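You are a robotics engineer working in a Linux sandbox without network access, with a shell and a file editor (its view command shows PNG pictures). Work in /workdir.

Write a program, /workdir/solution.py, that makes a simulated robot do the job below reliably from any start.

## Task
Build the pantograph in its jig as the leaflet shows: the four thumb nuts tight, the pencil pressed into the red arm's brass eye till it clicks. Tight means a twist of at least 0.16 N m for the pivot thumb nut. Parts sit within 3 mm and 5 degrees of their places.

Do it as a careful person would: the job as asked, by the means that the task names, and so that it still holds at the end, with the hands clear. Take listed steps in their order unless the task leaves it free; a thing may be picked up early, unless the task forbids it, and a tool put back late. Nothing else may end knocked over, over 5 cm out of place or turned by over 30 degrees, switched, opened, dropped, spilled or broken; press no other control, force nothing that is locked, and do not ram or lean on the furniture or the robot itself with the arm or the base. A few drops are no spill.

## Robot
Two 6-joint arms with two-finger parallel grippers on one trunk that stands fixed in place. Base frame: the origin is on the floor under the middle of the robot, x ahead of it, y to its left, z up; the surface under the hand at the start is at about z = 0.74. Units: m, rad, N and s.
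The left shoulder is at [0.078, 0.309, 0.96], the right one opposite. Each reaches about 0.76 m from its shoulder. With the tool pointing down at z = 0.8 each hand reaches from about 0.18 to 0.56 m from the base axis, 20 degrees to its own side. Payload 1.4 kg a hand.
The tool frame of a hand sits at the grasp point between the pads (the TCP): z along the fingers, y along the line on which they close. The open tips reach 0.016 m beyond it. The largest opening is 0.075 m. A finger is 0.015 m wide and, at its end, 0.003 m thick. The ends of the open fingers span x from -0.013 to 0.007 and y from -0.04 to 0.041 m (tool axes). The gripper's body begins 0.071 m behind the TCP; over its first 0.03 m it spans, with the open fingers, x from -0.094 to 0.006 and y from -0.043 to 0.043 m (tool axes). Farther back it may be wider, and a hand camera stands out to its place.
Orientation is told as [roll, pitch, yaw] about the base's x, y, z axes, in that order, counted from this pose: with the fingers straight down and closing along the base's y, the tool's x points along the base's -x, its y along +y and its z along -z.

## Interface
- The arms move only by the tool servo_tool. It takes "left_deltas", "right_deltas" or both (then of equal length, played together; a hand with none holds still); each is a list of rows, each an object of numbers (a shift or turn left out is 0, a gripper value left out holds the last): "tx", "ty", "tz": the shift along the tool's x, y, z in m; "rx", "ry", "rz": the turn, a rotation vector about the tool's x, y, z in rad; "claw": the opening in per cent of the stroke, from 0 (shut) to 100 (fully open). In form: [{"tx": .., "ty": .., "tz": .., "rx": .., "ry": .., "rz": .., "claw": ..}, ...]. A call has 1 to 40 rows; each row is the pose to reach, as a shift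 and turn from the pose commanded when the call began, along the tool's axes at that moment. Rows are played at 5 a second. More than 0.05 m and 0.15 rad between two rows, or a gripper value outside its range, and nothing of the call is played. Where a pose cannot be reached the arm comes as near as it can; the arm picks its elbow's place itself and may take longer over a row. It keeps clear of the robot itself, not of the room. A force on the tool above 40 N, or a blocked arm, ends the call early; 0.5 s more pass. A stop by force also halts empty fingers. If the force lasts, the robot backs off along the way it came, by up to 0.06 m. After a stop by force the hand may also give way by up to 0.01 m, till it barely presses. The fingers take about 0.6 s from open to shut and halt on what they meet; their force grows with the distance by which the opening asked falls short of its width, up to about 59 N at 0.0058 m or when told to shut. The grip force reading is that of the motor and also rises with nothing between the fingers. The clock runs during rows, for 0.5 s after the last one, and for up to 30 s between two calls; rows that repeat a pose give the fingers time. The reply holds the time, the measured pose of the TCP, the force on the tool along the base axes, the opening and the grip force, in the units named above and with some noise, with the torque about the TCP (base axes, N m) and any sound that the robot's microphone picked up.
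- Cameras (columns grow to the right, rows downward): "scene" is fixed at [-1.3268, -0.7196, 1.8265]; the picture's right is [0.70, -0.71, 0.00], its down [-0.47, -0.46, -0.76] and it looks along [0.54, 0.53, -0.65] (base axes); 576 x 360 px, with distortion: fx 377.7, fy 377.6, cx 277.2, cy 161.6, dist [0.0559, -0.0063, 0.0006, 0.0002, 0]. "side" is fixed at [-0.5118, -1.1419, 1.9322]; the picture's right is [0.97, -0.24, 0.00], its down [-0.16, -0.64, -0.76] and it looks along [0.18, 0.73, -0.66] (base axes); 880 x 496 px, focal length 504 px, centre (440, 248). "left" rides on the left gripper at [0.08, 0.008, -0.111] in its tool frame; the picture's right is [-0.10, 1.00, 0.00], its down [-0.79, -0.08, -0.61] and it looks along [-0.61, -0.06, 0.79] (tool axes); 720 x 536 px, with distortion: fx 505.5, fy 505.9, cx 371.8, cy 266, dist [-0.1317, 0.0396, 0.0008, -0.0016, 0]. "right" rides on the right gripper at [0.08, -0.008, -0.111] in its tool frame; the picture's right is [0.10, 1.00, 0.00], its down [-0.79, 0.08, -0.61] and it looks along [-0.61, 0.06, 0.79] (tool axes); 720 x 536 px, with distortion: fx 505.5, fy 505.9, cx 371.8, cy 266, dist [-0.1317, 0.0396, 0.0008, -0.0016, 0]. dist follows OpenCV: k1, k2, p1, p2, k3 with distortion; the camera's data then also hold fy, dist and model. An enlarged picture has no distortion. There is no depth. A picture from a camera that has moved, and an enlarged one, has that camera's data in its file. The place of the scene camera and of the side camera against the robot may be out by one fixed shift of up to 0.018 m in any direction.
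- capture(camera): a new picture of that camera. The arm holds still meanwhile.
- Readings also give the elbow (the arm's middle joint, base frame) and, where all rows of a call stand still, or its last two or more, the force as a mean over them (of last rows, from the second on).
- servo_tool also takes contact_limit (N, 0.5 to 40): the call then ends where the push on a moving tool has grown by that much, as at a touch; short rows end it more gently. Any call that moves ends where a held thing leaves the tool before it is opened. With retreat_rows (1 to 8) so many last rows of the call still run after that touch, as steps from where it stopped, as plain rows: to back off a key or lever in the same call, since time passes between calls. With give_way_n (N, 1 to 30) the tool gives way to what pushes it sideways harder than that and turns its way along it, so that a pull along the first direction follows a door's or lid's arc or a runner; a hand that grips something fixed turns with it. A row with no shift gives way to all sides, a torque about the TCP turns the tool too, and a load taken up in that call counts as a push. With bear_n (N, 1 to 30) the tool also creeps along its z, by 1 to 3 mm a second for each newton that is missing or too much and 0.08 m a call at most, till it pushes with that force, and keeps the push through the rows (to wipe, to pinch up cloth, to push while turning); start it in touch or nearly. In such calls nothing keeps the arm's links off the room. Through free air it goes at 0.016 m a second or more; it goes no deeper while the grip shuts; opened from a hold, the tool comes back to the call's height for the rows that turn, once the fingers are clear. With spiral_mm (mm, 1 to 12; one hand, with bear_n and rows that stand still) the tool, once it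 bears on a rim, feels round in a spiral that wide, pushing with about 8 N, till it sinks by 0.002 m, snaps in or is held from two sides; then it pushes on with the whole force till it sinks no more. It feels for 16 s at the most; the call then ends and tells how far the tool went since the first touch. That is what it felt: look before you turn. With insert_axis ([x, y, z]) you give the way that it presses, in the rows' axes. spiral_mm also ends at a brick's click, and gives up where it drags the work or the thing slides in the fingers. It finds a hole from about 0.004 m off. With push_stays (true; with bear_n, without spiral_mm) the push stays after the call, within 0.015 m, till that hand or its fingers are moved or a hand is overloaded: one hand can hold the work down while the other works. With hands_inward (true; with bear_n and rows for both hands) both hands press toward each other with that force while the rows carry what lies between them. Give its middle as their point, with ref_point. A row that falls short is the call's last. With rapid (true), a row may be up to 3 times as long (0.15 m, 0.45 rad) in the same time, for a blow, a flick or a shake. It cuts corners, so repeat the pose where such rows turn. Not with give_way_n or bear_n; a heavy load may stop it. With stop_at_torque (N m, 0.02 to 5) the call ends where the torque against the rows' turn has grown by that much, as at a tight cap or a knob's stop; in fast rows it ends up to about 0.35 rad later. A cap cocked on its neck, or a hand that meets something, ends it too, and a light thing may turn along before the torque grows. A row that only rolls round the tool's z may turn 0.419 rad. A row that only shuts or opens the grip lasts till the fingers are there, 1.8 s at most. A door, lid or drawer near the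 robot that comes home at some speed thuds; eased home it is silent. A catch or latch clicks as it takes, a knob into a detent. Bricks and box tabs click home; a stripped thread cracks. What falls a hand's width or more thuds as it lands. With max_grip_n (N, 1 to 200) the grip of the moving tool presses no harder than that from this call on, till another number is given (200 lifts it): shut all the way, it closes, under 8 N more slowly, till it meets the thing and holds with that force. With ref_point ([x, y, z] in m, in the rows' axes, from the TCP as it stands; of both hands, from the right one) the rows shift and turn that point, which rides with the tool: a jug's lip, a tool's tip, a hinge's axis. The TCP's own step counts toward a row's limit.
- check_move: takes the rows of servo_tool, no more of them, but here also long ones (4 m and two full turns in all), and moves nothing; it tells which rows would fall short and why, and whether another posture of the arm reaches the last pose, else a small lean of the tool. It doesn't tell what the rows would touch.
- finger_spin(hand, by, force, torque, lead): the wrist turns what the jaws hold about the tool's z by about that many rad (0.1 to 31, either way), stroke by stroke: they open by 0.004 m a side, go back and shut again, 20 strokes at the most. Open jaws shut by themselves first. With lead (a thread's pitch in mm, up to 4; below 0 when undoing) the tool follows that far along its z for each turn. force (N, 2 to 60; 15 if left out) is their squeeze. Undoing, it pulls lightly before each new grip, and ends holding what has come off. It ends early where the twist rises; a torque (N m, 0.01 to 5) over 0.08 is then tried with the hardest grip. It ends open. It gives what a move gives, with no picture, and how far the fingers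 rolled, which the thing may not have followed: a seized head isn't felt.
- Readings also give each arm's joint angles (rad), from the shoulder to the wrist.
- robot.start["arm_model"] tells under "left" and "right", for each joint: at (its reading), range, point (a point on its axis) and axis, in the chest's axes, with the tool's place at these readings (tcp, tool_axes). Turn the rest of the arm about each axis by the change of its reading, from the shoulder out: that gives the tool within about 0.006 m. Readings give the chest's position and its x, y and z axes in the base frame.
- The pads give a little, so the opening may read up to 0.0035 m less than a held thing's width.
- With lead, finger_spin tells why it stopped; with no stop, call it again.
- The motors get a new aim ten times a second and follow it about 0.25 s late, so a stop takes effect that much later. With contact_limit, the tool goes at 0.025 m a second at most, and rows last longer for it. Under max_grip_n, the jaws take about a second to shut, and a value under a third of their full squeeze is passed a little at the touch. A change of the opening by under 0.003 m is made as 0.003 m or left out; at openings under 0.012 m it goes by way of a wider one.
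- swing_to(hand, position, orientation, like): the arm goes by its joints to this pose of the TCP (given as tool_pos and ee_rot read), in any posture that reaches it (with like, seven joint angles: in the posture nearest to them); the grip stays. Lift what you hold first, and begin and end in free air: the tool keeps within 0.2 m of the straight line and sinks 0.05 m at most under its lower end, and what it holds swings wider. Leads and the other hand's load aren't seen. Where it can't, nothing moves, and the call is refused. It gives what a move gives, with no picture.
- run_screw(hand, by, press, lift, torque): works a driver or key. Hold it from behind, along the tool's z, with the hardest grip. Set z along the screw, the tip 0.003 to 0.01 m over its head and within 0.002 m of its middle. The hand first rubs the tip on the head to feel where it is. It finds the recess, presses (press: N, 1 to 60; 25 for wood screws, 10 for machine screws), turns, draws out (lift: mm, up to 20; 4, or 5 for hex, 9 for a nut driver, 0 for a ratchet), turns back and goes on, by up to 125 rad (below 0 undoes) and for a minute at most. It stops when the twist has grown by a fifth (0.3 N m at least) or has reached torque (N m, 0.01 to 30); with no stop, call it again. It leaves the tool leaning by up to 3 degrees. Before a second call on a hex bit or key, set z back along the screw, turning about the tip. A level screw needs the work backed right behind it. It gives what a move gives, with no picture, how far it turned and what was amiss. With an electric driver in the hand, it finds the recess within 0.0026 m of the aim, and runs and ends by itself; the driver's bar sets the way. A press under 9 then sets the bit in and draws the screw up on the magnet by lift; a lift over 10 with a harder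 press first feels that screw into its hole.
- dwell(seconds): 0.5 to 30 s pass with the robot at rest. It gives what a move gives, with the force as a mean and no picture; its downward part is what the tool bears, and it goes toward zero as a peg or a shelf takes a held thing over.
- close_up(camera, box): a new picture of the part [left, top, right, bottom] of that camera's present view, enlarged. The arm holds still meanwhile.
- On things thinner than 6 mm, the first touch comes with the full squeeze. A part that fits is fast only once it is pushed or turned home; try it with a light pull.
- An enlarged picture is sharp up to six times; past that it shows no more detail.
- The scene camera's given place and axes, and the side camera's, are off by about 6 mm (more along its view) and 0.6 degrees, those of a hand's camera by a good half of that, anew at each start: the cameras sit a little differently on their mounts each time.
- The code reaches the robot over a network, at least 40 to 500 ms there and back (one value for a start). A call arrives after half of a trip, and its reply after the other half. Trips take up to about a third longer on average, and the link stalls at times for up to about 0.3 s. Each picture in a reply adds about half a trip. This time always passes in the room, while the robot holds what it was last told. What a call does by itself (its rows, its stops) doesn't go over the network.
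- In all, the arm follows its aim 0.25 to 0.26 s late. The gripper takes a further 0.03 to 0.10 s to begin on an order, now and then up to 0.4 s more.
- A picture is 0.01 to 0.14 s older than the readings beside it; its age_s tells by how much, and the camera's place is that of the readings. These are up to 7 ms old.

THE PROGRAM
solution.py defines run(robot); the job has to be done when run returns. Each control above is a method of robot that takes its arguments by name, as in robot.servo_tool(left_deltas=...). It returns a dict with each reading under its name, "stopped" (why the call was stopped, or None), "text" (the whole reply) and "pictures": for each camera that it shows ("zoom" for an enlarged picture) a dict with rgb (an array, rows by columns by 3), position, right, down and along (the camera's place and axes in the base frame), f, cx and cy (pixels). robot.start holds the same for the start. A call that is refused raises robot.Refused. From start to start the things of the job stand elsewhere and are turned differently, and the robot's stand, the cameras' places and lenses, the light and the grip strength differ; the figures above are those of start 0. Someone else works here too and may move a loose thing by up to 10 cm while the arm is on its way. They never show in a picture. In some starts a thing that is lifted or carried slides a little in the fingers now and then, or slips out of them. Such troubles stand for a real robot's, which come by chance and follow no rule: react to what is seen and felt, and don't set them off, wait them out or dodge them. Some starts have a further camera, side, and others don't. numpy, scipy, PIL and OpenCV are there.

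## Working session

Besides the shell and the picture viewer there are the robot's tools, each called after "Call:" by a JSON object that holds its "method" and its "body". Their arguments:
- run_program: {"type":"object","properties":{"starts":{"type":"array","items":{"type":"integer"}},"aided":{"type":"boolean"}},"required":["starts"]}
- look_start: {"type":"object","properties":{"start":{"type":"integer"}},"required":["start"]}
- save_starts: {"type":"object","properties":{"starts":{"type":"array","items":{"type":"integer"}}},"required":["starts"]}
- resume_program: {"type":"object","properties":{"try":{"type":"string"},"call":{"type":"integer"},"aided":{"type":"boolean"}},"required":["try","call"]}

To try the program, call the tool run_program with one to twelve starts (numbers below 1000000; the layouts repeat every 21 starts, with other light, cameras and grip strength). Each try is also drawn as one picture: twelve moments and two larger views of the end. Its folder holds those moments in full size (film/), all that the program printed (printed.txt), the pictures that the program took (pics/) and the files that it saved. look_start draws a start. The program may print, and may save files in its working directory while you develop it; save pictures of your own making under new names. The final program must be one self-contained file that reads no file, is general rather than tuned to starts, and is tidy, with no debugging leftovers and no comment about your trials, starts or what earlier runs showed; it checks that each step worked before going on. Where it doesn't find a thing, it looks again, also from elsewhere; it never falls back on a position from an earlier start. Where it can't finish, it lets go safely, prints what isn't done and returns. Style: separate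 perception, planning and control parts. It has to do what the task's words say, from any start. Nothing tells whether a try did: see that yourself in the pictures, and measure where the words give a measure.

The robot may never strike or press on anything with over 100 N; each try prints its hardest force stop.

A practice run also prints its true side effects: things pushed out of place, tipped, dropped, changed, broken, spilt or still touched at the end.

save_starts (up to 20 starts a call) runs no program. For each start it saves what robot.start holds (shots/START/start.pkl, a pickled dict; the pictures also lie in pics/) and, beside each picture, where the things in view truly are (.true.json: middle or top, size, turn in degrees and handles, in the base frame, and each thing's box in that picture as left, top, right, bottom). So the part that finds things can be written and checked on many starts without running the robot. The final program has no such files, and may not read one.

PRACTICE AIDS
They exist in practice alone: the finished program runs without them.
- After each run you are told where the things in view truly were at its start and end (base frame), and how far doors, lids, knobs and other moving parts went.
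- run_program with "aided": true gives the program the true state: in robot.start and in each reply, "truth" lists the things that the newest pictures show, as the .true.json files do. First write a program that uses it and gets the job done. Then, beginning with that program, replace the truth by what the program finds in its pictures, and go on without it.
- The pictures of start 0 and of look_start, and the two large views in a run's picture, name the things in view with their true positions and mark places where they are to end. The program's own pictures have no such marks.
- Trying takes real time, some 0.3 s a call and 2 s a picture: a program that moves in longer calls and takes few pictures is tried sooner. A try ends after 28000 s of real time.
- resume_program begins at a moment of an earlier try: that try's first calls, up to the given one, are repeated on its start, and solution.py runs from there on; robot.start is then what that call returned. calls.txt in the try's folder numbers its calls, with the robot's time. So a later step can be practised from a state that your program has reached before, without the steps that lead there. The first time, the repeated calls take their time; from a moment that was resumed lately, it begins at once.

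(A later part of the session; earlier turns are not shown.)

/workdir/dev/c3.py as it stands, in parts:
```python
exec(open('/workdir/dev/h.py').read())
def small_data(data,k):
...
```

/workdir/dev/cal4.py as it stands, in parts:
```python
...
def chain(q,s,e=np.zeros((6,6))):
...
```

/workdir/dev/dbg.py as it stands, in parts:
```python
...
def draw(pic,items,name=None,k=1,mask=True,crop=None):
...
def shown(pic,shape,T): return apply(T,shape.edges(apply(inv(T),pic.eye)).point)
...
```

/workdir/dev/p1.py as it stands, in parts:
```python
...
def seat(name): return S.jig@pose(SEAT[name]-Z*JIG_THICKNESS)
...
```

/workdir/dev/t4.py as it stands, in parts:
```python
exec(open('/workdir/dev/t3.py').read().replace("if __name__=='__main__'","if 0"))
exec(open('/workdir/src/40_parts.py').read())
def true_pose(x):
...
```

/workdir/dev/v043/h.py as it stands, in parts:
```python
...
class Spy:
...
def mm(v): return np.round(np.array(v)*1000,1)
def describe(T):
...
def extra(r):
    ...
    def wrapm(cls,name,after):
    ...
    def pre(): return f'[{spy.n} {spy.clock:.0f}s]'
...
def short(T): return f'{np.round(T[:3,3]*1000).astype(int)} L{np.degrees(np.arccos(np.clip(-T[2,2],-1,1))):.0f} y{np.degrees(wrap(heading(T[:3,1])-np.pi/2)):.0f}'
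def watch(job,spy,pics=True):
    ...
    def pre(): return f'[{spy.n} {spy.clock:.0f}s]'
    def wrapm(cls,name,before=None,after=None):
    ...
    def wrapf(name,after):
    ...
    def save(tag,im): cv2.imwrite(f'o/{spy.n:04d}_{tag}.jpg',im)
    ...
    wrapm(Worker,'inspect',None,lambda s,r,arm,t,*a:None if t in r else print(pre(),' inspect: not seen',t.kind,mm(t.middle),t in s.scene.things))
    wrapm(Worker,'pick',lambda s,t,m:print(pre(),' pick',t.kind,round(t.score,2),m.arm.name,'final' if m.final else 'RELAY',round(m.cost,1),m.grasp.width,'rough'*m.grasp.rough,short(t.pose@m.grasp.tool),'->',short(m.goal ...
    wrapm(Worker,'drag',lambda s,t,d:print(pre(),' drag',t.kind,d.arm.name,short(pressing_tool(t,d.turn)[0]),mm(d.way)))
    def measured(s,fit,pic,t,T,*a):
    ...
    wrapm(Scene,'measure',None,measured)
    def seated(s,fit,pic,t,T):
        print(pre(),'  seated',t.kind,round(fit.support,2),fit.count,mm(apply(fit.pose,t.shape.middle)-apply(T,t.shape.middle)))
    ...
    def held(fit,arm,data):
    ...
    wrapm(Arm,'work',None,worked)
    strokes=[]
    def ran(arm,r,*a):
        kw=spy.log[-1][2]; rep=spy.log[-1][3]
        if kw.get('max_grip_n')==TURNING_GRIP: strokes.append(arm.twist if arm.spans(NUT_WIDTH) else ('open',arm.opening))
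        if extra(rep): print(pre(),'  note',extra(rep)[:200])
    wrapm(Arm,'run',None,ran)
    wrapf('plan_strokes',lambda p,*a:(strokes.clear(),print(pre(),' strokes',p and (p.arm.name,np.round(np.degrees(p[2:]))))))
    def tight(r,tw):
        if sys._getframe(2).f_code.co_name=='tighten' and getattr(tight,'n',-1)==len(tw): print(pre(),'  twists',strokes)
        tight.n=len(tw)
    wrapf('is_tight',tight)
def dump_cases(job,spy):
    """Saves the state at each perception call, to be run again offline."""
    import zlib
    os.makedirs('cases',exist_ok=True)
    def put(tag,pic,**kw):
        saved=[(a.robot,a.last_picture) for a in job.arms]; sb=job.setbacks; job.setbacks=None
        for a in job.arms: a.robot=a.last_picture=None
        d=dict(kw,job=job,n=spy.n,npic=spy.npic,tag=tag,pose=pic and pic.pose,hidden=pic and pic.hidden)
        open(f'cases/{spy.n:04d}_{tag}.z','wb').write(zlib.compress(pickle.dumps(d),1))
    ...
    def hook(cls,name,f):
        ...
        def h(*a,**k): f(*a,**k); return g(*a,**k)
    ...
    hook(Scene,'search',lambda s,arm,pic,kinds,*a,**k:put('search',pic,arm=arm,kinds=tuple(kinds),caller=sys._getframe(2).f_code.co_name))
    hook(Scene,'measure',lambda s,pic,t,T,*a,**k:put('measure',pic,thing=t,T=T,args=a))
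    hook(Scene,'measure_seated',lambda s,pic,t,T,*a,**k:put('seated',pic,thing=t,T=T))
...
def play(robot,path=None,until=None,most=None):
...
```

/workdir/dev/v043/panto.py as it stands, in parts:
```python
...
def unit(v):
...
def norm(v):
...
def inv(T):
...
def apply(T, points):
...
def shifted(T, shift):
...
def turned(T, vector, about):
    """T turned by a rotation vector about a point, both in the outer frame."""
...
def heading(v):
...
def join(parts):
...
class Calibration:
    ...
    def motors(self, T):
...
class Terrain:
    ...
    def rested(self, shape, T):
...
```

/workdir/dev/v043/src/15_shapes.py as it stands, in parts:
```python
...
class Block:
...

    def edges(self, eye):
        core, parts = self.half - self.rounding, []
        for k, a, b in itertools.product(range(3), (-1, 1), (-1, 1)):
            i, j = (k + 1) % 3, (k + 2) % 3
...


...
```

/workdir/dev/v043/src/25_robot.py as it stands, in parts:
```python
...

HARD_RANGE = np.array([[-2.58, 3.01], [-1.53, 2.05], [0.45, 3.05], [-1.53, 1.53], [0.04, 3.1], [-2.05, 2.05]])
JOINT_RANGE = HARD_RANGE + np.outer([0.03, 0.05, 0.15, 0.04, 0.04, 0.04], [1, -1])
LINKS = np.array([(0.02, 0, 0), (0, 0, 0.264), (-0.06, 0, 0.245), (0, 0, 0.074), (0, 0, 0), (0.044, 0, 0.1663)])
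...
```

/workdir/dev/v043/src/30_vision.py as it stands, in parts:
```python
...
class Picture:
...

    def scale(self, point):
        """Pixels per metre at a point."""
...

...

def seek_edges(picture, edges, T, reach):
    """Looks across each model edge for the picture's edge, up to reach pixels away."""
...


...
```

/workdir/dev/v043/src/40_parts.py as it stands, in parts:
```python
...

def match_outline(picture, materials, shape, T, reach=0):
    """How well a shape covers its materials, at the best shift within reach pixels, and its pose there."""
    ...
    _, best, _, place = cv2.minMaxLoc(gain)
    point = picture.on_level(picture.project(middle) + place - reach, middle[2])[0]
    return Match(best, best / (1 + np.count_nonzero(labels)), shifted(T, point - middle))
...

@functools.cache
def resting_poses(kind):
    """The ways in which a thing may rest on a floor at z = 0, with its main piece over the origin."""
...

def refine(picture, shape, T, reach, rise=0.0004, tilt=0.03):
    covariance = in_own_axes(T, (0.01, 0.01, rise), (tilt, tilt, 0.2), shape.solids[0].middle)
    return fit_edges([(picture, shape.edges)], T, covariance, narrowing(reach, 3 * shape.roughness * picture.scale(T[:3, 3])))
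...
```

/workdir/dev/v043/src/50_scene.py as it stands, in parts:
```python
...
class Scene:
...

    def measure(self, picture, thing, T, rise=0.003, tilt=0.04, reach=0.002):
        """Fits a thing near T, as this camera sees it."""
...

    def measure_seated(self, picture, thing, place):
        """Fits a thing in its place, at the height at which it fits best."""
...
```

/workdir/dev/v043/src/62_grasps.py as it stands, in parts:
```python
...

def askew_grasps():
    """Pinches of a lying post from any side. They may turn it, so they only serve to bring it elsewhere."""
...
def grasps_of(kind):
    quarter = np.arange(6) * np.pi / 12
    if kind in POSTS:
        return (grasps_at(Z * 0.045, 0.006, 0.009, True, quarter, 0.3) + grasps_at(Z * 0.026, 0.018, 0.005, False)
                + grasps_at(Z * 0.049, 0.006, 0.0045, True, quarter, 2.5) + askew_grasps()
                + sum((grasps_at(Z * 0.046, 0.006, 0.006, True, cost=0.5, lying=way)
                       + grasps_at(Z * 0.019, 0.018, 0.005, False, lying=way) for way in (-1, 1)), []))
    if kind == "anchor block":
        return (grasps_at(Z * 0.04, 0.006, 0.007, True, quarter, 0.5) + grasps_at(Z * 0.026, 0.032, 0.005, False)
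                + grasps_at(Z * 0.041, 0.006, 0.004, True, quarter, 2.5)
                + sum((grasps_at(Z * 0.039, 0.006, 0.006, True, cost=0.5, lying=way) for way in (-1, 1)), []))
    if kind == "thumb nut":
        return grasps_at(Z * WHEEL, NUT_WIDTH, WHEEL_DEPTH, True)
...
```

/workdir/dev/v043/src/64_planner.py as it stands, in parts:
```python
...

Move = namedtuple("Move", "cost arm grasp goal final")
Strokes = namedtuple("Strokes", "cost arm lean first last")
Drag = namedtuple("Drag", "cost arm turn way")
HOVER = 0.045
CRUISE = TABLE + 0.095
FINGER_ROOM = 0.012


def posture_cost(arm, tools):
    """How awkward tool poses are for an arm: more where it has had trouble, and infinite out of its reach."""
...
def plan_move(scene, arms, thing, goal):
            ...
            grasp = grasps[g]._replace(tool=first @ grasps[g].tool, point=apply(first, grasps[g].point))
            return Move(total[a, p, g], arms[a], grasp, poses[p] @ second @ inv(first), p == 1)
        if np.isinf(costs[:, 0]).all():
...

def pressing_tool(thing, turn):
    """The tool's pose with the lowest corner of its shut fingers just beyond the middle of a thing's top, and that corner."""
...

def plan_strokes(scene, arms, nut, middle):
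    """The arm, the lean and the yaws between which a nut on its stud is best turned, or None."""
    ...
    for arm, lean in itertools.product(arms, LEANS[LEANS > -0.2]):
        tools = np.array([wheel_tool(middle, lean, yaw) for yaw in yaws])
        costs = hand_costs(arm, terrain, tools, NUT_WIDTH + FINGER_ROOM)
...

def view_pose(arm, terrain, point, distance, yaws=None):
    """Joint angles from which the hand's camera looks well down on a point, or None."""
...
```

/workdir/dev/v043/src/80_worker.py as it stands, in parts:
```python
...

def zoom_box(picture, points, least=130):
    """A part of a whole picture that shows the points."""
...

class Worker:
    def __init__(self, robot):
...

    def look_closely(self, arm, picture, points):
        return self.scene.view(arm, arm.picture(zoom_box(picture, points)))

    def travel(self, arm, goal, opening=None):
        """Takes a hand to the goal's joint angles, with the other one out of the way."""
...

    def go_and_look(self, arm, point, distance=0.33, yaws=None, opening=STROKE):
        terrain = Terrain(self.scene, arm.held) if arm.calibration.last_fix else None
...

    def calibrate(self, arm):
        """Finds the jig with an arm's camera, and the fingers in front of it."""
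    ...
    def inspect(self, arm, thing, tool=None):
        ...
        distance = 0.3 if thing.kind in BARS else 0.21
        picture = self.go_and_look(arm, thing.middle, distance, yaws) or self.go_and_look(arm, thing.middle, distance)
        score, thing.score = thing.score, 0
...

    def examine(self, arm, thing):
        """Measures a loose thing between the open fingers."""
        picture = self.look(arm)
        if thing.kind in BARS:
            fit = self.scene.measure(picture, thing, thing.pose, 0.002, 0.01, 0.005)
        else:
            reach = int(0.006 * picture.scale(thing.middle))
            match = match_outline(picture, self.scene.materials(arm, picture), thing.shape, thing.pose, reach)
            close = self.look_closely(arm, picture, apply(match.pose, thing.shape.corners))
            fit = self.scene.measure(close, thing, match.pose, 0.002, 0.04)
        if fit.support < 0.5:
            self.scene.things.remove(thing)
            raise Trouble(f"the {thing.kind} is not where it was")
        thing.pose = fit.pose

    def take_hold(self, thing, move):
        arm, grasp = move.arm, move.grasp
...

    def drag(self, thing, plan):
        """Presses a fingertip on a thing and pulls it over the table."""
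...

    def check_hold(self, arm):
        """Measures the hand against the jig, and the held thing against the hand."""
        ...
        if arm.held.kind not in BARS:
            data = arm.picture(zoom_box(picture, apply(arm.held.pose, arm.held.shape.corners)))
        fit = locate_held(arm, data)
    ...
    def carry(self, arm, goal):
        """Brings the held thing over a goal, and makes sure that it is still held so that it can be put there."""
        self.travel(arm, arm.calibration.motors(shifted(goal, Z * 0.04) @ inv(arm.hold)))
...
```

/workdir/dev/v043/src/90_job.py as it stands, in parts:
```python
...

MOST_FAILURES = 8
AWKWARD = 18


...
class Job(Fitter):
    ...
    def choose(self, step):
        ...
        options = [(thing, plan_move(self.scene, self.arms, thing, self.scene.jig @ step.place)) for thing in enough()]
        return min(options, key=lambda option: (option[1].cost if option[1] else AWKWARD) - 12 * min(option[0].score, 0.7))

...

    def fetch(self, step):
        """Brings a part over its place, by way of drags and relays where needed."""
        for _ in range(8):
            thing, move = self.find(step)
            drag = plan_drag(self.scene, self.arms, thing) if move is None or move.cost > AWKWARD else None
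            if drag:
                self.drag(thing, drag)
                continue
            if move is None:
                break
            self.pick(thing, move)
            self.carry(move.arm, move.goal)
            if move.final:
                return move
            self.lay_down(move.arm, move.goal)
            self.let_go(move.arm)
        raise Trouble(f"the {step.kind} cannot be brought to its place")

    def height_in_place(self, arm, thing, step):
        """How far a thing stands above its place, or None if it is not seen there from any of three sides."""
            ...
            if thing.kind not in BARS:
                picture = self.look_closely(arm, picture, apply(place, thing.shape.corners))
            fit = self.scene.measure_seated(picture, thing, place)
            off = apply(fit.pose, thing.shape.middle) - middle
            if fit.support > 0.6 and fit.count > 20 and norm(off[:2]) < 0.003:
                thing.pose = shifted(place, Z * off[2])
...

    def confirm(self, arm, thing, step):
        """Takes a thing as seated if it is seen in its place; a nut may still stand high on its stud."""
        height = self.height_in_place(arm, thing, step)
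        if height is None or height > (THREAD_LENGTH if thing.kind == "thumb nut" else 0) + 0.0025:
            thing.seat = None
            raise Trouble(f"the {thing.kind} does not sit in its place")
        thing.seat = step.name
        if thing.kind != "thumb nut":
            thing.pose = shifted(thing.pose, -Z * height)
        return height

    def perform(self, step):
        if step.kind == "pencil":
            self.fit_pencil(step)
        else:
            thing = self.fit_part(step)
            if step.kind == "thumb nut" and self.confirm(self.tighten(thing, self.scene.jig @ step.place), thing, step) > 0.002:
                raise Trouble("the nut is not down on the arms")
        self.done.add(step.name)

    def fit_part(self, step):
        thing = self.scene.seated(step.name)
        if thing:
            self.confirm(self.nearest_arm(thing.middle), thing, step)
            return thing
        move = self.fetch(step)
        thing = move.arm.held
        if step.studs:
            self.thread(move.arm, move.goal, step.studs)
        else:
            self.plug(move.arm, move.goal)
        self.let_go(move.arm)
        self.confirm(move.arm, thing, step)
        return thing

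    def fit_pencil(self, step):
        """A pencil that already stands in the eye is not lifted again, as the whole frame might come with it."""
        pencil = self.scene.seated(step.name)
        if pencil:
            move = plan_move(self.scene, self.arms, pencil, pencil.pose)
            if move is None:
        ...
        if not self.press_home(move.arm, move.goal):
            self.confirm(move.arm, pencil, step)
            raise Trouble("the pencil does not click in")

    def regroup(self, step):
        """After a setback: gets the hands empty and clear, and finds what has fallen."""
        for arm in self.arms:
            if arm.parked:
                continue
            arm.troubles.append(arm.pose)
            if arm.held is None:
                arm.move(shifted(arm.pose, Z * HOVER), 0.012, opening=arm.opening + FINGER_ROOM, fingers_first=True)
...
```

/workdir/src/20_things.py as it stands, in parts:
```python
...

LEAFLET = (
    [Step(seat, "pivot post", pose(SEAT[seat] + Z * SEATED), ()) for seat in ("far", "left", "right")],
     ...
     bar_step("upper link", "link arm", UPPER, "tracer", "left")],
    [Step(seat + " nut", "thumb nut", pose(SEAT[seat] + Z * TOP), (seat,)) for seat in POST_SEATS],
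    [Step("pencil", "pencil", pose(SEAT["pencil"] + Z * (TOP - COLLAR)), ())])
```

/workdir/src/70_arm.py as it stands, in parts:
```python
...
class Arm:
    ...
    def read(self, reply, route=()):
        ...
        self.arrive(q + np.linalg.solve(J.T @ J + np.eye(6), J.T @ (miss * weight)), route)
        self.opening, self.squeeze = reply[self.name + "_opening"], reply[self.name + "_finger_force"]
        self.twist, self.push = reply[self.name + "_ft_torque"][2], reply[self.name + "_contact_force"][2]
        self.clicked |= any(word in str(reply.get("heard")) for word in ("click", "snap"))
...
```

```bash
cd /workdir; cat > dev/ed.py <<'E'
def sub(path, old, new):
    path='/workdir/src/'+path; s=open(path).read()
    assert s.count(old)==1, (path, s.count(old), old)
    open(path,'w').write(s.replace(old,new))
def cut(path, first, last, new):
    """Replaces from the text first up to (not including) the text last; None is the end."""
    path='/workdir/src/'+path; s=open(path).read()
    assert s.count(first)==1, (path, s.count(first), first)
    a=s.index(first); b=len(s) if last is None else s.index(last,a+1)
    open(path,'w').write(s[:a]+new+s[b:])
E
python - <<'E'
import sys; sys.path.insert(0,'dev')
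from ed import *
# ---- perception
sub('30_vision.py','''    def scale(self, point):''','''    def nearest(self, pixel, point, firmness):
        """What a pixel shows nearest to a point, where a change of height counts firmness times as much."""
        ray = self.rays(pixel)[0]
        weighted = ray * (1, 1, firmness ** 2)
        return self.eye + ray * ((point - self.eye) @ weighted) / (ray @ weighted)

    def scale(self, point):''')
sub('40_parts.py','def match_outline(picture, materials, shape, T, reach=0):','def match_outline(picture, materials, shape, T, reach=0, firmness=100):')
sub('40_parts.py','point = picture.on_level(picture.project(middle) + place - reach, middle[2])[0]','point = picture.nearest(picture.project(middle) + place - reach, middle, firmness)')
sub('40_parts.py','''def refine(picture, shape, T, reach, rise=0.0004, tilt=0.03):
    covariance = in_own_axes(T, (0.01, 0.01, rise), (tilt, tilt, 0.2), shape.solids[0].middle)''','''def refine(picture, shape, T, reach, tilt, shift=0.01, rise=0.0004):
    covariance = in_own_axes(T, (shift, shift, rise), (tilt, tilt, 0.2), shape.solids[0].middle)''')
cut('50_scene.py','    def measure(self, picture, thing, T','    def measure_seated','''    def measure(self, picture, materials, thing):
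        """Fits a loose thing near where it is known, as this camera sees it. None if it is hidden."""
        others = [solid for other in self.things if other is not thing for solid in other.solids]
        picture, scale = picture.without(blockers=others + self.fixtures()[:1]), picture.scale(thing.middle)
        if picture.sees(apply(thing.pose, thing.shape.skin)).mean() < (0.1 if thing.kind in BARS else 0.35):
            return None
        if thing.kind in BARS:
            return refine(picture, thing.shape, thing.pose, 0.005 * scale, 0.01, rise=0.002)
        match = match_outline(picture, materials, thing.shape, thing.pose, int(0.012 * scale), firmness=2)
        return max((refine(picture, thing.shape, T, 0.002 * scale, 0.04, 0.003, 0.002) for T in (match.pose, thing.pose)),
                   key=lambda fit: fit.support * fit.count ** 0.5)

    def doubt(self, thing):
        """A thing that is missed again and again is dropped."""
        thing.score -= 0.15
        if thing.score < 0.25 and thing in self.things:
            self.things.remove(thing)

''')
# ---- robot
sub('25_robot.py','[0.45, 3.05]','[0.42, 3.05]')
sub('25_robot.py','[0.03, 0.05, 0.15, 0.04, 0.04, 0.04]','[0.03, 0.05, 0.08, 0.04, 0.04, 0.04]')
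sub('15_shapes.py','''    def edges(self, eye):
        parts = []
        for piece in self.pieces:''','''    @functools.cached_property
    def fine_skin(self):
        return np.vstack([skin(solid, 0.002) for solid in self.solids])

    def edges(self, eye):
        parts = []
        for piece in self.pieces:''')
# ---- grasps
cut('62_grasps.py','def askew_grasps','@functools.cache\ndef grasps_of','''def pad_tool(point, lean, yaw, depth):
    """The tool's pose with the middle of its pads at a point, and their lowest corner a given depth under it."""
    R = tool_turn(yaw, lean)
    return pose(point - R @ pad_point(lean, depth), R)


def pinches(points, tips):
    """For places of the TCP, how the pads would close on points; all is in the tool's axes.

    Tells the middle and the width of what they catch, and how far off they may be and still find it about as wide.
    """
    planes = ConvexHull(TIP_OUTLINE).equations
    outside = (points[:, ::2] @ planes[:, :2].T + planes[:, 2] - (tips[:, ::2] @ planes[:, :2].T)[:, None]).max(2)
    widest, *cores = (np.array([np.where(outside < edge, side * points[:, 1], -9).max(1) for side in (1, -1)])
                      for edge in (0.002, -0.002, -0.003, -0.004, -0.005))
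    leeway = sum((core > -9).all(0) & (widest - core < 0.003).all(0) for core in cores)
    return (widest[0] - widest[1]) / 2, widest.sum(0), leeway


''')
cut('62_grasps.py','    if kind in POSTS:\n        return (grasps_at','    if kind == "thumb nut"','''    if kind in POSTS:
        return (grasps_at(Z * 0.045, 0.006, 0.009, True, quarter, 0.6) + grasps_at(Z * 0.026, 0.018, 0.005, False)
                + sum((grasps_at(Z * 0.046, 0.006, 0.006, True, cost=2, lying=way)
                       + grasps_at(Z * 0.025, 0.018, 0.005, False, cost=0.2, lying=way)
                       + grasps_at(Z * 0.019, 0.018, 0.005, False, lying=way) for way in (-1, 1)), []))
    if kind == "anchor block":
        return (grasps_at(Z * 0.04, 0.006, 0.007, True, quarter, 1) + grasps_at(Z * 0.026, 0.032, 0.005, False)
                + sum((grasps_at(Z * 0.039, 0.006, 0.006, True, cost=2, lying=way)
                       + grasps_at(Z * 0.025, 0.032, 0.005, False, lying=way) for way in (-1, 1)), []))
''')
# ---- planner
sub('64_planner.py','''Move = namedtuple("Move", "cost arm grasp goal final")''','''Move = namedtuple("Move", "cost strain arm grasp goal final")''')
sub('64_planner.py','''Drag = namedtuple("Drag", "cost arm turn way")''','''Press = namedtuple("Press", "cost arm tool")''')
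sub('64_planner.py','return Move(total[a, p, g], arms[a], grasp,','return Move(total[a, p, g], costs[a, 0, g], arms[a], grasp,')
cut('64_planner.py','def pressing_tool','def plan_strokes','''def plan_pinch(scene, arms, thing):
    """A rough pinch of any part of a thing that is hard to grasp, to bring it onto the jig, or None."""
    terrain, options = Terrain(scene, thing), []
    start = terrain.rested(thing.shape, thing.pose)
    for arm, yaw, lean, spin in itertools.product(arms, np.linspace(-0.9, 0.9, 13), np.radians([20, 35, *range(44, 72, 3)]),
                                                  (0, -0.4, 0.4, -0.75, 0.75)):
        R = tool_turn(heading(thing.middle - arm.chain.shoulder) + yaw, lean) @ rz(spin)
        points = apply(start, thing.shape.fine_skin) @ R
        tips = np.unique(np.round(points * (1, 0, 1) / 0.002), axis=0) * 0.002 + (0, points[:, 1].mean(), -0.011)
        tools = np.tile(pose(R=R), (len(tips), 1, 1))
        tools[:, :3, 3] = tips @ R.T
        reached = joint_room(arm.calibration.motors(tools)) > 0
        if not reached.any():
            continue
        tips, tools = tips[reached], tools[reached]
        tips[:, 1], widths, leeway = pinches(points, tips)
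        tools[:, :3, 3] = tips @ R.T
        widths = np.ceil(widths / 0.004) * 0.004
        for width in np.unique(widths[(leeway > 0) & (widths < STROKE - FINGER_ROOM)]):
            chosen = (leeway > 0) & (widths == width)
            costs = hand_costs(arm, terrain, tools[chosen], width + FINGER_ROOM) + 6 / leeway[chosen] + 3 * abs(spin) + 20 * width
            tool = inv(start) @ tools[chosen][costs.argmin()]
            grasp = Grasp(tool, apply(tool, Z * 0.011), width, False, 0, True)
            options.append(Move(AWKWARD + costs.min(), costs.min(), arm, grasp, None, False))
    return min((option for option in options if np.isfinite(option.cost)), key=lambda option: option.cost, default=None)


def can_hold(arm, terrain, T):
    """Whether the hand has room and reach to hold its load at T, give or take a little."""
    return np.isfinite(hand_costs(arm, terrain, (shifted(T, Z * 0.003) @ inv(arm.hold))[None], arm.opening)[0])


def plan_press(scene, arms, point):
    """How the shut fingertips are best set on a point, or None."""
    terrain, options = Terrain(scene), []
    for arm in arms:
        tools = np.array([pad_tool(point + Z * 0.004, lean, heading(point - arm.chain.shoulder) + yaw, PRESS_DEPTH)
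                          for yaw in np.linspace(-1.2, 1.2, 9) for lean in LEANS[3:13]])
        costs = hand_costs(arm, terrain, tools, 0) + arm.parked
        options.append(Press(costs.min(), arm, shifted(tools[costs.argmin()], -Z * 0.004)))
    return min((option for option in options if np.isfinite(option.cost)), key=lambda option: option.cost, default=None)


''')
sub('64_planner.py','wheel_tool(middle, lean, yaw) for','pad_tool(middle, lean, yaw, WHEEL_DEPTH) for')
sub('64_planner.py','FINGER_ROOM = 0.012\n','FINGER_ROOM = 0.012\nPRESS_DEPTH = 0.001\nAWKWARD = 9\n')
cut('64_planner.py','def view_pose',None,'''def view_pose(arm, terrain, point, distance, yaws=None, steepness=0.0):
    """Joint angles from which the hand's camera looks down on a point, or None.

    It stays farther off where it has to, or where its line of sight would fall less steeply than wanted.
    """
    mount = arm.calibration.mount
    sight = unit(mount[:3, :3] @ (0, -0.2, 1))
    yaws = heading(point - arm.chain.shoulder) + np.linspace(-1.2, 1.2, 9) if yaws is None else yaws
    turns = [tool_turn(yaw, lean) for yaw in yaws for lean in np.linspace(-0.3, 1, 14)]
    steps = (0, 0.04, 0.08, 0.12, 0.16, 0.2)
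    tools = np.array([pose(point - R @ (mount[:3, 3] + sight * (distance + farther)), R) for farther in steps for R in turns])
    fall = -tools[:, 2, :3] @ sight
    costs = 40 * np.repeat(steps, len(turns)) - 1.5 * fall + 40 * np.maximum(steepness - fall, 0)
    if terrain:
        costs += hand_costs(arm, terrain, tools, STROKE)
    else:
        costs += np.where(tools[:, 2, 3] > TABLE + 0.16, posture_cost(arm, tools), np.inf)
    return arm.calibration.motors(tools[costs.argmin()]) if np.isfinite(costs.min()) else None
''')
# ---- worker
cut('80_worker.py','def zoom_box','class Worker','''def zoom_box(picture, point, scale):
    """The part of a whole picture that shows a point's surroundings at a given number of pixels per metre."""
    size = np.array([picture.width, picture.height])
    half = size / 2 * np.clip(picture.scale(point) / scale, 0.2, 1)
    centre = np.clip(picture.project(point), half, size - half)
    return np.r_[centre - half, centre + half]


''')
cut('80_worker.py','    def look_closely','    def travel','''    def look_closely(self, arm, picture, point, scale):
        if scale < 1.3 * picture.scale(point):
            return picture
        return self.scene.view(arm, arm.picture(zoom_box(picture, point, scale)))

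''')
cut('80_worker.py','    def go_and_look','    def calibrate','''    def go_and_look(self, arm, point, distance=0.33, yaws=None, opening=STROKE, steepness=0.0):
        terrain = Terrain(self.scene, arm.held) if arm.calibration.last_fix else None
        goal = view_pose(arm, terrain, point, distance, yaws, steepness)
        if goal is None:
            return None
        self.travel(arm, goal, None if arm.held else opening)
        return self.look(arm)

''')
cut('80_worker.py','        picture = self.go_and_look(arm, thing.middle, distance, yaws) or','    def seek','''        picture = (self.go_and_look(arm, thing.middle, distance, yaws, steepness=0.68)
                   or self.go_and_look(arm, thing.middle, distance, steepness=0.68))
        score, thing.score, seen = thing.score, 0, []
        if picture is not None:
            picture = self.look_closely(arm, picture, thing.middle, 500 / distance)
            seen = self.scene.search(arm, picture, kinds_like(thing.kind))
        if thing not in seen:
            thing.score = score
            self.scene.doubt(thing)
        return seen

''')
cut('80_worker.py','    def examine','    def take_hold','''    def examine(self, arm, thing):
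        """Measures a loose thing between the open fingers."""
        picture = self.look(arm)
        if thing.kind not in BARS:
            picture = self.look_closely(arm, picture, thing.middle, 4300)
        fit = self.scene.measure(picture, self.scene.materials(arm, picture), thing)
        if fit and fit.support < 0.5:
            self.scene.doubt(thing)
            raise Trouble(f"the {thing.kind} is not where it was")
        if fit:
            thing.pose = fit.pose

''')
cut('80_worker.py','    def drag','    def check_hold','''    def press(self, point, force=8):
        """Presses a point of the work down with the shut fingertips."""
        plan = plan_press(self.scene, self.arms, point)
        if plan is None:
            raise Trouble("no hand can press the work down")
        arm, tip = plan.arm, apply(inv(plan.tool), point)
        self.travel(arm, arm.calibration.motors(shifted(plan.tool, Z * HOVER)), 0)
        self.look(arm)
        route = arm.lowering(arm.poise(plan.tool, tip, GRASP_WITHIN, 0.01), tip)
        arm.run(route + route[-1:] * 4, forces=np.outer([0] * len(route) + [0.3, 0.7, 1, 1], -Z * force), point=tip)
        arm.move(shifted(arm.pose, Z * HOVER), 0.012)
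        return arm

''')
sub('80_worker.py','data = arm.picture(zoom_box(picture, apply(arm.held.pose, arm.held.shape.corners)))','data = arm.picture(zoom_box(picture, apply(arm.held.pose, arm.held.shape.middle), 6000))')
sub('80_worker.py','''        """Brings the held thing over a goal, and makes sure that it is still held so that it can be put there."""''','''        """Brings the held thing over a goal, and measures how it is held."""''')
E
sed -n 1,60p src/15_shapes.py | head -70
```

```text
# ----------------------------------------------------------------------------
# Shapes, and the edges that they show to an eye
# ----------------------------------------------------------------------------

Edges = namedtuple("Edges", "point tangent inward colour")
ANY, DARK, LIGHT = (0, 0, 0), (-1, -1, -1), (1, 1, 1)


def join(parts):
    return Edges(*(np.concatenate(column) for column in zip(*parts)))


def some(edges, keep):
    return Edges(*(column[keep] for column in edges))


def moved(edges, T):
    R = T[:3, :3]
    return Edges(apply(T, edges.point), edges.tangent @ R.T, edges.inward @ R.T, edges.colour)


def line_edges(a, b, inward, count, colour=ANY, trim=0.1):
    """Samples of a straight edge. colour is how the inside differs from the outside, if known."""
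    a, b = np.array(a, float), np.array(b, float)
    along = np.linspace(trim, 1 - trim, count)[:, None]
    return Edges(a + (b - a) * along, *(np.tile(unit(v), (count, 1)) for v in (b - a, inward, colour)))


def outline_edges(corners, count, colour=ANY, trim=0.15):
    corners = np.array(corners, float)
    middle = corners.mean(0)
    return join([line_edges(a, b, middle - (a + b) / 2, count, colour, trim)
                 for a, b in zip(corners, np.roll(corners, -1, 0))])


def ring_edges(centre, radius, count, colour=ANY):
    a = (np.arange(count) + 0.5) / count * 2 * np.pi
    out = np.c_[np.cos(a), np.sin(a), 0 * a]
    return Edges(centre + radius * out, np.cross(Z, out), -out, np.tile(unit(colour), (count, 1)))


def square(centre, side):
    return centre + side / 2 * np.array([[-1, -1, 0], [1, -1, 0], [1, 1, 0], [-1, 1, 0]])


class Block:
    """A box about the z axis, with rounded edges."""

    def __init__(self, stuff, length, width, bottom, top, colour=ANY, rounding=0.0, creases=False):
        self.stuff = stuff
        self.centre = Z * (bottom + top) / 2
        self.half = np.array([length, width, top - bottom]) / 2
        self.colour, self.rounding, self.creases = colour, rounding, creases
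        self.solid = Solid(box_corners(self.centre - self.half, self.centre + self.half))

    def edges(self, eye):
        core, parts = self.half - self.rounding, []
        for k, a, b in itertools.product(range(3), (-1, 1), (-1, 1)):
            i, j = (k + 1) % 3, (k + 2) % 3
            axis, first, second = np.eye(3)[k], a * np.eye(3)[i], b * np.eye(3)[j]
```

```bash
cd /workdir; python - <<'E'
import sys; sys.path.insert(0,'dev')
from ed import *
cut('85_skills.py','ASIDE =',None,'''ASIDE = np.array([(0, 0), (0, 0), (2, 0), (-2, 0), (0, 1.3), (0, -1.3), (0, 0), (3.5, 0), (-3.5, 0),
                  (1.5, 1.3), (-1.5, -1.3), (1.5, -1.3), (-1.5, 1.3), (0, 0)]) / 1000
THREAD_LENGTH = 0.006
THREAD_PITCH = 0.001
MOST_TURNS = 10
TURNING_GRIP = 40
TIGHT = 0.22
HARDEST_PUSH = 31


def aside(arm):
    """Shifts to try round an aim; widest along the camera's line of sight, where it measures worst."""
    ahead = unit((arm.pose @ arm.calibration.mount)[:3, 2] * (1, 1, 0))
    return ASIDE @ [ahead, np.cross(Z, ahead)]


class Fitter(Worker):
    def plug(self, arm, seat):
        """Dips one corner of a square peg into its socket, pushes it into the socket's corner, and rights it."""
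        block, terrain = arm.held.shape.pieces[0], Terrain(self.scene, arm.held)
        inward = np.sign(apply(inv(seat), arm.chain.shoulder)[:2])
        for corner in 2 * ((1, 1), (-1, -1), (1, -1), (-1, 1)):
            low = block.centre + block.half * (*inward * corner, -1)
            toward = unit(seat[:3, :3] @ (*inward * corner, 0))
            depth = self.scene.jig[2, 3] - apply(seat, low)[2]
            tilted = turned(seat, np.cross(Z, toward) * 0.0012 / block.half[0], apply(seat, low))
            over = shifted(tilted, Z * (depth - 0.0013) - toward * 0.0033)
            if not (can_hold(arm, terrain, seat) and can_hold(arm, terrain, over)):
                continue
            arm.move(shifted(over, Z * 0.016) @ inv(arm.hold))
            self.check_hold(arm)
            drop = arm.poise(over, low, np.array([0.8, 0.8, 1, 30, 30, 10]) / 1000)
            arm.work([(None, -Z * 1.5, 2), (shifted(over, toward * 0.003), toward * 3.5 - Z * 1.5, 3), (None, toward * 3.5 - Z * 2, 2),
                      (shifted(seat, Z * (depth - 0.006)), toward * 2 - Z * 3, 7), (seat, -Z * 5, 3)], low, drop + 0.001)
            if arm.load[2, 3] < seat[2, 3] + 0.002:
                return
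            arm.move(shifted(arm.pose, Z * 0.022), 0.004)
        raise Trouble(f"the {arm.held.kind} does not go into its socket")

    def thread(self, arm, goal, studs):
        """Lowers the holes of an arm, or of a nut, over their studs."""
        is_nut = arm.held.kind == "thumb nut"
        tips = apply(self.scene.jig, [SEAT[stud] + Z * (SEATED + STUD_TOP) for stud in studs[-2:]])
        over = shifted(goal, Z * (tips[0, 2] - goal[2, 3]))
        holes = apply(inv(over), tips)
        within = np.array([0.5, 0.5, 1, 15, 15, 50 if is_nut else 6]) / 1000
        for shift in aside(arm) * (1 if is_nut else 0.7):
            arm.move(shifted(over, Z * 0.012) @ inv(arm.hold))
            self.check_hold(arm)
            drop = arm.poise(shifted(over, shift), holes.mean(0), within)
            arm.work([(None, -Z * 3, 3)] * is_nut, holes.mean(0), drop + 0.003)
            if not is_nut:
                arm.move(shifted(over, shift - Z * 0.011) @ inv(arm.hold), 0.003)
            if (apply(arm.load, holes) - tips)[:, 2].max() < (-0.004 if is_nut else -0.006):
                break
            arm.move(shifted(arm.pose, Z * 0.022), 0.004)
        else:
            raise Trouble(f"the {arm.held.kind} does not go over its studs")
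        if not is_nut:
            arm.work([(goal, 0 * Z, 5), (goal, -Z * 2, 2)], holes.mean(0))

    def tighten(self, nut, place):
        """Turns a nut down its thread, stroke by stroke, till its twist stops three strokes in a row."""
        middle = apply(place, Z * WHEEL)
        plan = plan_strokes(self.scene, self.arms, nut, middle)
        if plan is None:
            raise Trouble("no hand can turn the nut")
        arm, pad, opening = plan.arm, pad_point(plan.lean, WHEEL_DEPTH), NUT_WIDTH + FINGER_ROOM
        yaws = np.linspace(plan.first, plan.last, int((plan.first - plan.last) / 0.13) + 2)

        def route(rise):
            return [arm.calibration.motors(pad_tool(middle + Z * rise, plan.lean, yaw, WHEEL_DEPTH)) for yaw in yaws]

        self.travel(arm, route(HOVER)[-1], opening)
        for part in np.array_split(route(0.025)[::-1], 2):
            arm.run(part)
            self.look(arm)
        height, way_in, stops = nut.pose[2, 3] - place[2, 3], [], 0
        for turns in np.arange(0, MOST_TURNS, (plan.first - plan.last) / (2 * np.pi)):
            rise = max(height - turns * THREAD_PITCH, 0.0015)
            arm.run(way_in + [route(rise + k)[0] for k in (0.005, 0.002, 0)], opening, fingers_first=True)
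            start = pad_tool(middle + Z * rise, plan.lean, plan.first, WHEEL_DEPTH)
            if arm.settle(start, GRASP_WITHIN * (1.5, 1.5, 1.5, 2, 2, 4), pad, tries=4) > 2.5:
                raise Trouble("the fingers do not get round the nut")
            stroke = route(rise)
            stops = stops + 1 if self.twist(arm, stroke[1:], pad) else 0
            if arm.opening < NUT_WIDTH / 2:
                self.scene.doubt(nut)
            if not arm.spans(NUT_WIDTH):
                raise Trouble(f"the fingers closed to {arm.opening:.4f} m on the nut")
            if stops == 3:
                arm.grip(opening)
                arm.move(shifted(arm.pose, Z * HOVER), 0.012)
                return arm
            way_in = route(rise + 0.006)[np.linalg.norm(stroke - arm.q, axis=1).argmin():0:-1]
        raise Trouble("the nut does not come tight")

    @staticmethod
    def twist(arm, stroke, pad):
        """Grips and turns, pressing lightly. Tells whether the twist of a tight nut ended the stroke."""
        try:
            arm.run(stroke, 0, [-2 * Z] * len(stroke), pad, fingers_first=True, max_grip_n=TURNING_GRIP, stop_at_torque=TIGHT)
        except Stop as stop:
            if "torque" not in str(stop):
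                raise
            return True
        return False

    def enter_eye(self, arm, goal):
        """Puts the pencil's tip through the red arm's eye, and lowers it onto its collar."""
        eye = shifted(goal, Z * COLLAR)
        for shift in aside(arm):
            arm.move(shifted(eye, Z * 0.012) @ inv(arm.hold))
            self.check_hold(arm)
            drop = arm.poise(shifted(eye, 1.5 * shift), 0 * Z, np.array([0.8, 0.8, 1, 20, 20, 80]) / 1000)
            arm.work([(None, -Z, 2)], 0 * Z, drop + 0.006)
            if arm.load[2, 3] < eye[2, 3] - 0.005:
                arm.move(shifted(goal, Z * 0.003) @ inv(arm.hold), 0.004)
                if arm.load[2, 3] < goal[2, 3] + 0.012:
                    return
            arm.move(shifted(eye, Z * 0.012) @ inv(arm.hold), 0.004)
        raise Trouble("the pencil does not go into the eye")

    def press_home(self, arm, goal):
        """Presses the pencil ever harder till it clicks, and lets go of it. Tells whether it clicked."""
        arm.clicked = False
        for force in range(8, 52, 4):
            arm.work([(goal, -Z * (force - 4), 1), (goal, -Z * force, 3)], 0 * Z)
            if arm.clicked or arm.push > HARDEST_PUSH:
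                break
        arm.work([(None, -Z * 2, 1)], 0 * Z)
        self.let_go(arm)
        return arm.clicked
''')
sub('70_arm.py','''        self.twist, self.push = reply[self.name + "_ft_torque"][2], reply[self.name + "_contact_force"][2]''','''        self.push = reply[self.name + "_contact_force"][2]''')
sub('70_arm.py','''self.opening, self.squeeze = reply[self.name + "_opening"], reply[self.name + "_finger_force"]''','''self.opening = reply[self.name + "_opening"]''')
# ---- job
sub('90_job.py','MOST_FAILURES = 8\nAWKWARD = 18\n','MOST_FAILURES = 10\nSEATED_WITHIN = 0.002\n')
sub('90_job.py','''        return min(options, key=lambda option: (option[1].cost if option[1] else AWKWARD) - 12 * min(option[0].score, 0.7))''','''        thing, move = min(options, key=lambda option: (option[1].cost if option[1] else 2 * AWKWARD) - 12 * min(option[0].score, 0.7))
        if thing.kind not in BARS and (move is None or move.strain > AWKWARD):
            pinch = plan_pinch(self.scene, self.arms, thing)
            if pinch and (move is None or pinch.strain < move.strain):
                move = pinch
        return thing, move''')
cut('90_job.py','    def fetch','    def height_in_place','''    def fetch(self, step):
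        """Brings a part over its place, by way of the jig where it has to be taken anew."""
        for _ in range(6):
            thing, move = self.find(step)
            if move is None:
                self.scene.doubt(thing)
                break
            self.pick(thing, move)
            if move.goal is None:
                self.set_down(move.arm)
                continue
            self.carry(move.arm, move.goal)
            if move.final:
                return move
            self.lay_down(move.arm, move.goal)
            self.let_go(move.arm)
        raise Trouble(f"the {step.kind} cannot be brought to its place")

''')
sub('90_job.py','picture = self.look_closely(arm, picture, apply(place, thing.shape.corners))','picture = self.look_closely(arm, picture, middle, 4300)')
sub('90_job.py','if fit.support > 0.6 and fit.count > 20','if fit.support > 0.55 and fit.count > 20')
cut('90_job.py','    def confirm','    def fit_pencil','''    def confirm(self, arm, thing, step):
        """Makes sure by sight that a thing sits in its place. An arm that hangs on its studs is pressed down."""
        height = self.height_in_place(arm, thing, step)
        if thing.kind in BARS and height is not None and height > SEATED_WITHIN:
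            for stud in step.studs:
                spot = apply(inv(thing.pose), apply(self.scene.jig, SEAT[stud]))[0]
                arm = self.press(apply(thing.pose, (spot - np.copysign(0.03, spot), 0, ARM_THICKNESS)))
            height = self.height_in_place(arm, thing, step)
        if height is None or height > SEATED_WITHIN + 0.001:
            thing.seat = None
            raise Trouble(f"the {thing.kind} does not sit in its place")
        thing.pose, thing.seat = shifted(thing.pose, -Z * height), step.name

    def perform(self, step):
        {"pencil": self.fit_pencil, "thumb nut": self.fit_nut}.get(step.kind, self.fit_part)(step)
        self.done.add(step.name)

    def place(self, step):
        """Puts a part in its place, unless it is there already. Tells the part, and a hand that is near it."""
        thing = self.scene.seated(step.name)
        if thing:
            return thing, self.nearest_arm(thing.middle)
        move = self.fetch(step)
        thing = move.arm.held
        if step.studs:
            self.thread(move.arm, move.goal, step.studs)
        else:
            self.plug(move.arm, move.goal)
        thing.seat = step.name
        self.let_go(move.arm)
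        return thing, move.arm

    def fit_part(self, step):
        thing, arm = self.place(step)
        self.confirm(arm, thing, step)

    def fit_nut(self, step):
        """A nut is lifted again only if it is seen perched on the stud's tip, as it may have caught the thread."""
        nut, arm = self.place(step)
        if (self.height_in_place(arm, nut, step) or 0) > THREAD_LENGTH + 0.0035:
            nut.seat = None
            raise Trouble("the nut is not on its stud")
        arm = self.tighten(nut, self.scene.jig @ step.place)
        if not self.is_down(arm, nut, step) and not self.is_down(self.press_nut(nut), nut, step):
            raise Trouble("the nut is not down on the arms")

    def is_down(self, arm, nut, step):
        height = self.height_in_place(arm, nut, step)
        return height is not None and height < SEATED_WITHIN + 0.0005

    def press_nut(self, nut):
        return self.press(apply(nut.pose, Z * NUT_HEIGHT))

''')
sub('90_job.py','''            self.confirm(move.arm, pencil, step)
            raise Trouble("the pencil does not click in")
''','''            self.confirm(move.arm, pencil, step)
            raise Trouble("the pencil does not click in")

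    def bed_down(self, step):
        """The pencil's push levers the frame up, so each joint is pressed back into its socket."""
        nut_step = next(other for other in NUT_STEPS if other.studs == step.studs)
        nut = self.scene.seated(nut_step.name)
        if not self.is_down(self.press_nut(nut), nut, nut_step):
            raise Trouble("the joint does not go down in its socket")
''')
sub('90_job.py','''{"pencil": self.fit_pencil, "thumb nut": self.fit_nut}''','''{"pencil": self.fit_pencil, "thumb nut": self.fit_nut, "joint": self.bed_down}''')
sub('20_things.py','''LEAFLET = (''','''NUT_STEPS = [Step(seat + " nut", "thumb nut", pose(SEAT[seat] + Z * TOP), (seat,)) for seat in POST_SEATS]
LEAFLET = (''')
sub('20_things.py','''    [Step(seat + " nut", "thumb nut", pose(SEAT[seat] + Z * TOP), (seat,)) for seat in POST_SEATS],
    [Step("pencil", "pencil", pose(SEAT["pencil"] + Z * (TOP - COLLAR)), ())])''','''    NUT_STEPS,
    [Step("pencil", "pencil", pose(SEAT["pencil"] + Z * (TOP - COLLAR)), ())],
    [Step(step.studs[0] + " joint", "joint", step.place, step.studs) for step in NUT_STEPS])''')
E
cat src/90_job.py | sed -n '/def regroup/,/def next_step/p'; cat dev/build.py
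```

```text
    def regroup(self, step):
        """After a setback: gets the hands empty and clear, and finds what has fallen."""
        for arm in self.arms:
            if arm.parked:
                continue
            arm.troubles.append(arm.pose)
            if arm.held is None:
                arm.move(shifted(arm.pose, Z * HOVER), 0.012, opening=arm.opening + FINGER_ROOM, fingers_first=True)
            elif arm.held.seat:
                self.let_go(arm)
            elif arm.empty:
                self.recover_fallen(arm, step)
            else:
                self.set_down(arm)

    def recover_fallen(self, arm, step):
        thing, arm.held = arm.held, None
        self.scene.things.remove(thing)
        self.last_place = thing.middle * (1, 1, 0) + Z * TABLE
        arm.move(shifted(arm.pose, Z * 0.03), opening=STROKE)
        if norm(apply(self.scene.jig @ step.place, thing.shape.middle) - apply(thing.pose, thing.shape.middle)) < 0.06:
            with contextlib.suppress(Trouble):
                self.confirm(arm, thing, step)
                self.scene.things.append(thing)
                return
        count = len(self.scene.loose(thing.kind))
        self.seek(kinds_like(thing.kind), self.last_place, lambda: len(self.scene.loose(thing.kind)) > count)

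    def set_down(self, arm):
        arm.move(shifted(arm.pose, Z * 0.03), 0.008)
        goal = plan_set_down(self.scene, arm)
        if goal is None:
            goal = arm.taken_at
        self.carry(arm, goal)
        self.lay_down(arm, goal)
        self.let_go(arm)

    def next_step(self):
import glob
parts=[open(f).read().strip('\n') for f in sorted(glob.glob('/workdir/src/*.py'))]
open('/workdir/dev/panto.py','w').write('\n\n\n'.join(parts)+'\n')
```

```bash
cd /workdir; python - <<'E'
import sys; sys.path.insert(0,'dev')
from ed import *
sub('90_job.py','''        if (self.height_in_place(arm, nut, step) or 0) > THREAD_LENGTH + 0.0035:
            nut.seat = None''','''        height = self.height_in_place(arm, nut, step)
        if height is None:
            self.scene.doubt(nut)
        elif height > THREAD_LENGTH + 0.0035:
            nut.seat = None''')
cut('90_job.py','        if norm(apply(self.scene.jig @ step.place, thing.shape.middle)','        count = len(','''        near = norm(apply(self.scene.jig @ step.place, thing.shape.middle) - apply(thing.pose, thing.shape.middle)) < 0.06
        if near and self.height_in_place(arm, thing, step) is not None:
            thing.seat = step.name
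            self.scene.things.append(thing)
            return
''')
s=open('dev/h.py').read()
a=s.index("    wrapm(Worker,'drag'"); b=s.index("    def seated(s,fit")
s=s[:a]+'''    wrapm(Worker,'press',lambda s,p,*a:print(pre(),' press',mm(apply(inv(s.scene.jig),p))))
    def measured(s,fit,pic,mat,t):
        if fit is None: print(pre(),'  measure hidden'); save('meas',draw(pic,[(shown(pic,t.shape,t.pose),(0,0,255))])); return
        print(pre(),'  measure',t.kind,round(fit.support,2),fit.count,mm(fit.pose[:3,3]-t.pose[:3,3]),describe(fit.pose))
        save('meas',draw(pic,[(shown(pic,t.shape,fit.pose),(0,0,255))]))
    wrapm(Scene,'measure',None,measured)
'''+s[b:]
s=s.replace('''short(t.pose@m.grasp.tool),'->',short(m.goal@m.grasp.tool)))''','''short(t.pose@m.grasp.tool),'->',m.goal is not None and short(m.goal@m.grasp.tool),'lying'*(t.pose[2,2]<0.9)))''')
a=s.index("    strokes=[]"); b=s.index("def dump_cases")
s=s[:a]+'''    strokes=[]
    def ran(arm,r,*a):
        rep=spy.log[-1][3]
        if extra(rep): print(pre(),'  note',extra(rep)[:200])
    wrapm(Arm,'run',None,ran)
    wrapf('plan_strokes',lambda p,*a:(strokes.clear(),print(pre(),' strokes',p and (p.arm.name,np.round(np.degrees(p[2:]))))))
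    tw=getattr(Fitter.twist,'orig',Fitter.twist)
    def twist(arm,stroke,pad):
        n=len(spy.log); r=tw(arm,stroke,pad); rep=spy.log[n][3]
        strokes.append(f"{rep[arm.name+'_ft_torque'][2]:.2f}"+(f'!{np.linalg.norm(stroke-arm.q,axis=1).argmin()}/{len(stroke)}' if r else ''))
        if r and extra(rep).count('|'): print(pre(),'  note',extra(rep)[:250])
        return r
    twist.orig=tw; Fitter.twist=staticmethod(twist)
    tg=getattr(Fitter.tighten,'orig',Fitter.tighten)
    def tighten(s,*a):
        try: return tg(s,*a)
        finally: print(pre(),'  twists',' '.join(strokes))
    tighten.orig=tg; Fitter.tighten=tighten
'''+s[b:]
s=s.replace("hook(Scene,'measure',lambda s,pic,t,T,*a,**k:put('measure',pic,thing=t,T=T,args=a))","hook(Scene,'measure',lambda s,pic,mat,t:put('measure',pic,thing=t,T=t.pose))")
open('dev/h.py','w').write(s)
E
python dev/build.py; python -m pyflakes dev/panto.py 2>&1 | head; cat > solution.py <<'E'
exec(open('/workdir/dev/h.py').read())
def run(robot):
    play(robot,'/workdir/runs/043_start7/ck_373.pkl',until='far nut',most=2)
E
head -3 runs/043_start7/calls.txt; sed -n '370,376p' runs/043_start7/calls.txt | cut -c1-100
```

```text
python3.13: No module named pyflakes
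1 2.3 s servo_tool
2 6.2 s servo_tool
3 7.2 s swing_to
370 628.7 s servo_tool
371 629.8 s servo_tool
372 631.5 s servo_tool
373 631.7 s capture
374 637.5 s servo_tool
375 638.4 s swing_to
376 641.9 s servo_tool
```

Call:
{"method": "resume_program", "body": {"try": "043_start7", "call": 373}}

```text
start 7: the program ran to its end; ended at 643 s after 4 calls; force stops 0; side effects: none; picture: runs/044_start7/film.png
truly, at the start (base frame, m): pivot post middle [0.355, -0.392, 0.767], turned -41.0 degrees; tracer post middle [0.694, -0.36, 0.749], turned -59.0 degrees; pivot post middle [0.359, -0.301, 0.767], turned 150.0 degrees; pivot post middle [0.676, -0.27, 0.767], turned -115.0 degrees; anchor block middle [0.492, -0.446, 0.763], turned 133.0 degrees; anchor arm middle [0.39, 0.278, 0.759], turned 167.0 degrees; link arm middle [0.399, 0.317, 0.759], turned 167.0 degrees; pencil arm middle [0.408, 0.356, 0.759], turned 167.0 degrees; link arm middle [0.416, 0.395, 0.759], turned 167.0 degrees; pivot thumb nut middle [0.303, -0.37, 0.747], turned 109.0 degrees; pivot thumb nut middle [0.308, -0.282, 0.747], turned -30.0 degrees; pivot thumb nut middle [0.609, -0.438, 0.747], turned -117.0 degrees; pivot thumb nut middle [0.403, -0.278, 0.747], turned 173.0 degrees; pantograph pencil middle [0.416, -0.453, 0.783], turned -67.0 degrees; pencil stand middle [0.416, -0.453, 0.762], turned -67.0 degrees; post holder middle [0.515, -0.355, 0.749], turned -90.0 degrees
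truly, at the end (base frame, m): pivot post middle [0.557, -0.02, 0.771], turned 0.0 degrees; tracer post middle [0.342, -0.02, 0.771], turned 90.0 degrees; pivot post middle [0.45, 0.07, 0.771], turned -180.0 degrees; pivot post middle [0.45, -0.11, 0.771], turned -90.0 degrees; anchor block middle [0.343, 0.16, 0.767], turned -180.0 degrees; anchor arm middle [0.45, 0.07, 0.777], turned 140.0 degrees; link arm middle [0.396, -0.065, 0.777], turned 139.0 degrees; pencil arm middle [0.45, -0.111, 0.783], turned -140.0 degrees; link arm middle [0.396, 0.026, 0.783], turned -140.0 degrees; pivot thumb nut middle [0.303, -0.37, 0.747], turned 109.0 degrees; pivot thumb nut middle [0.308, -0.282, 0.747], turned -30.0 degrees; pivot thumb nut middle [0.609, -0.438, 0.747], turned -117.0 degrees; pivot thumb nut middle [0.403, -0.278, 0.747], turned 173.0 degrees; pantograph pencil middle [0.416, -0.453, 0.783], turned -67.0 degrees; post holder middle [0.515, -0.355, 0.749], turned -90.0 degrees; pencil stand middle [0.416, -0.453, 0.762], turned -67.0 degrees
                                                                                                                                                                                                                                                                                                                                                                                                                                                                                                                                                                                                                                                                                                                                                                                                                                                                                                                                                                                                                                                                                                                                                                                                                                                                                                                                                                              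                                                                                                                                                                                                                                                                                                                                                                                                                                                                                                                                                                                                                                                                                                                                                                                                                                                                                                                                                                                                                                                                         RESULT 642s {} undone ['far nut', 'left nut', 'right nut', 'tracer nut', 'pencil', 'far joint', 'left joint', 'right joint', 'tracer joint']
```

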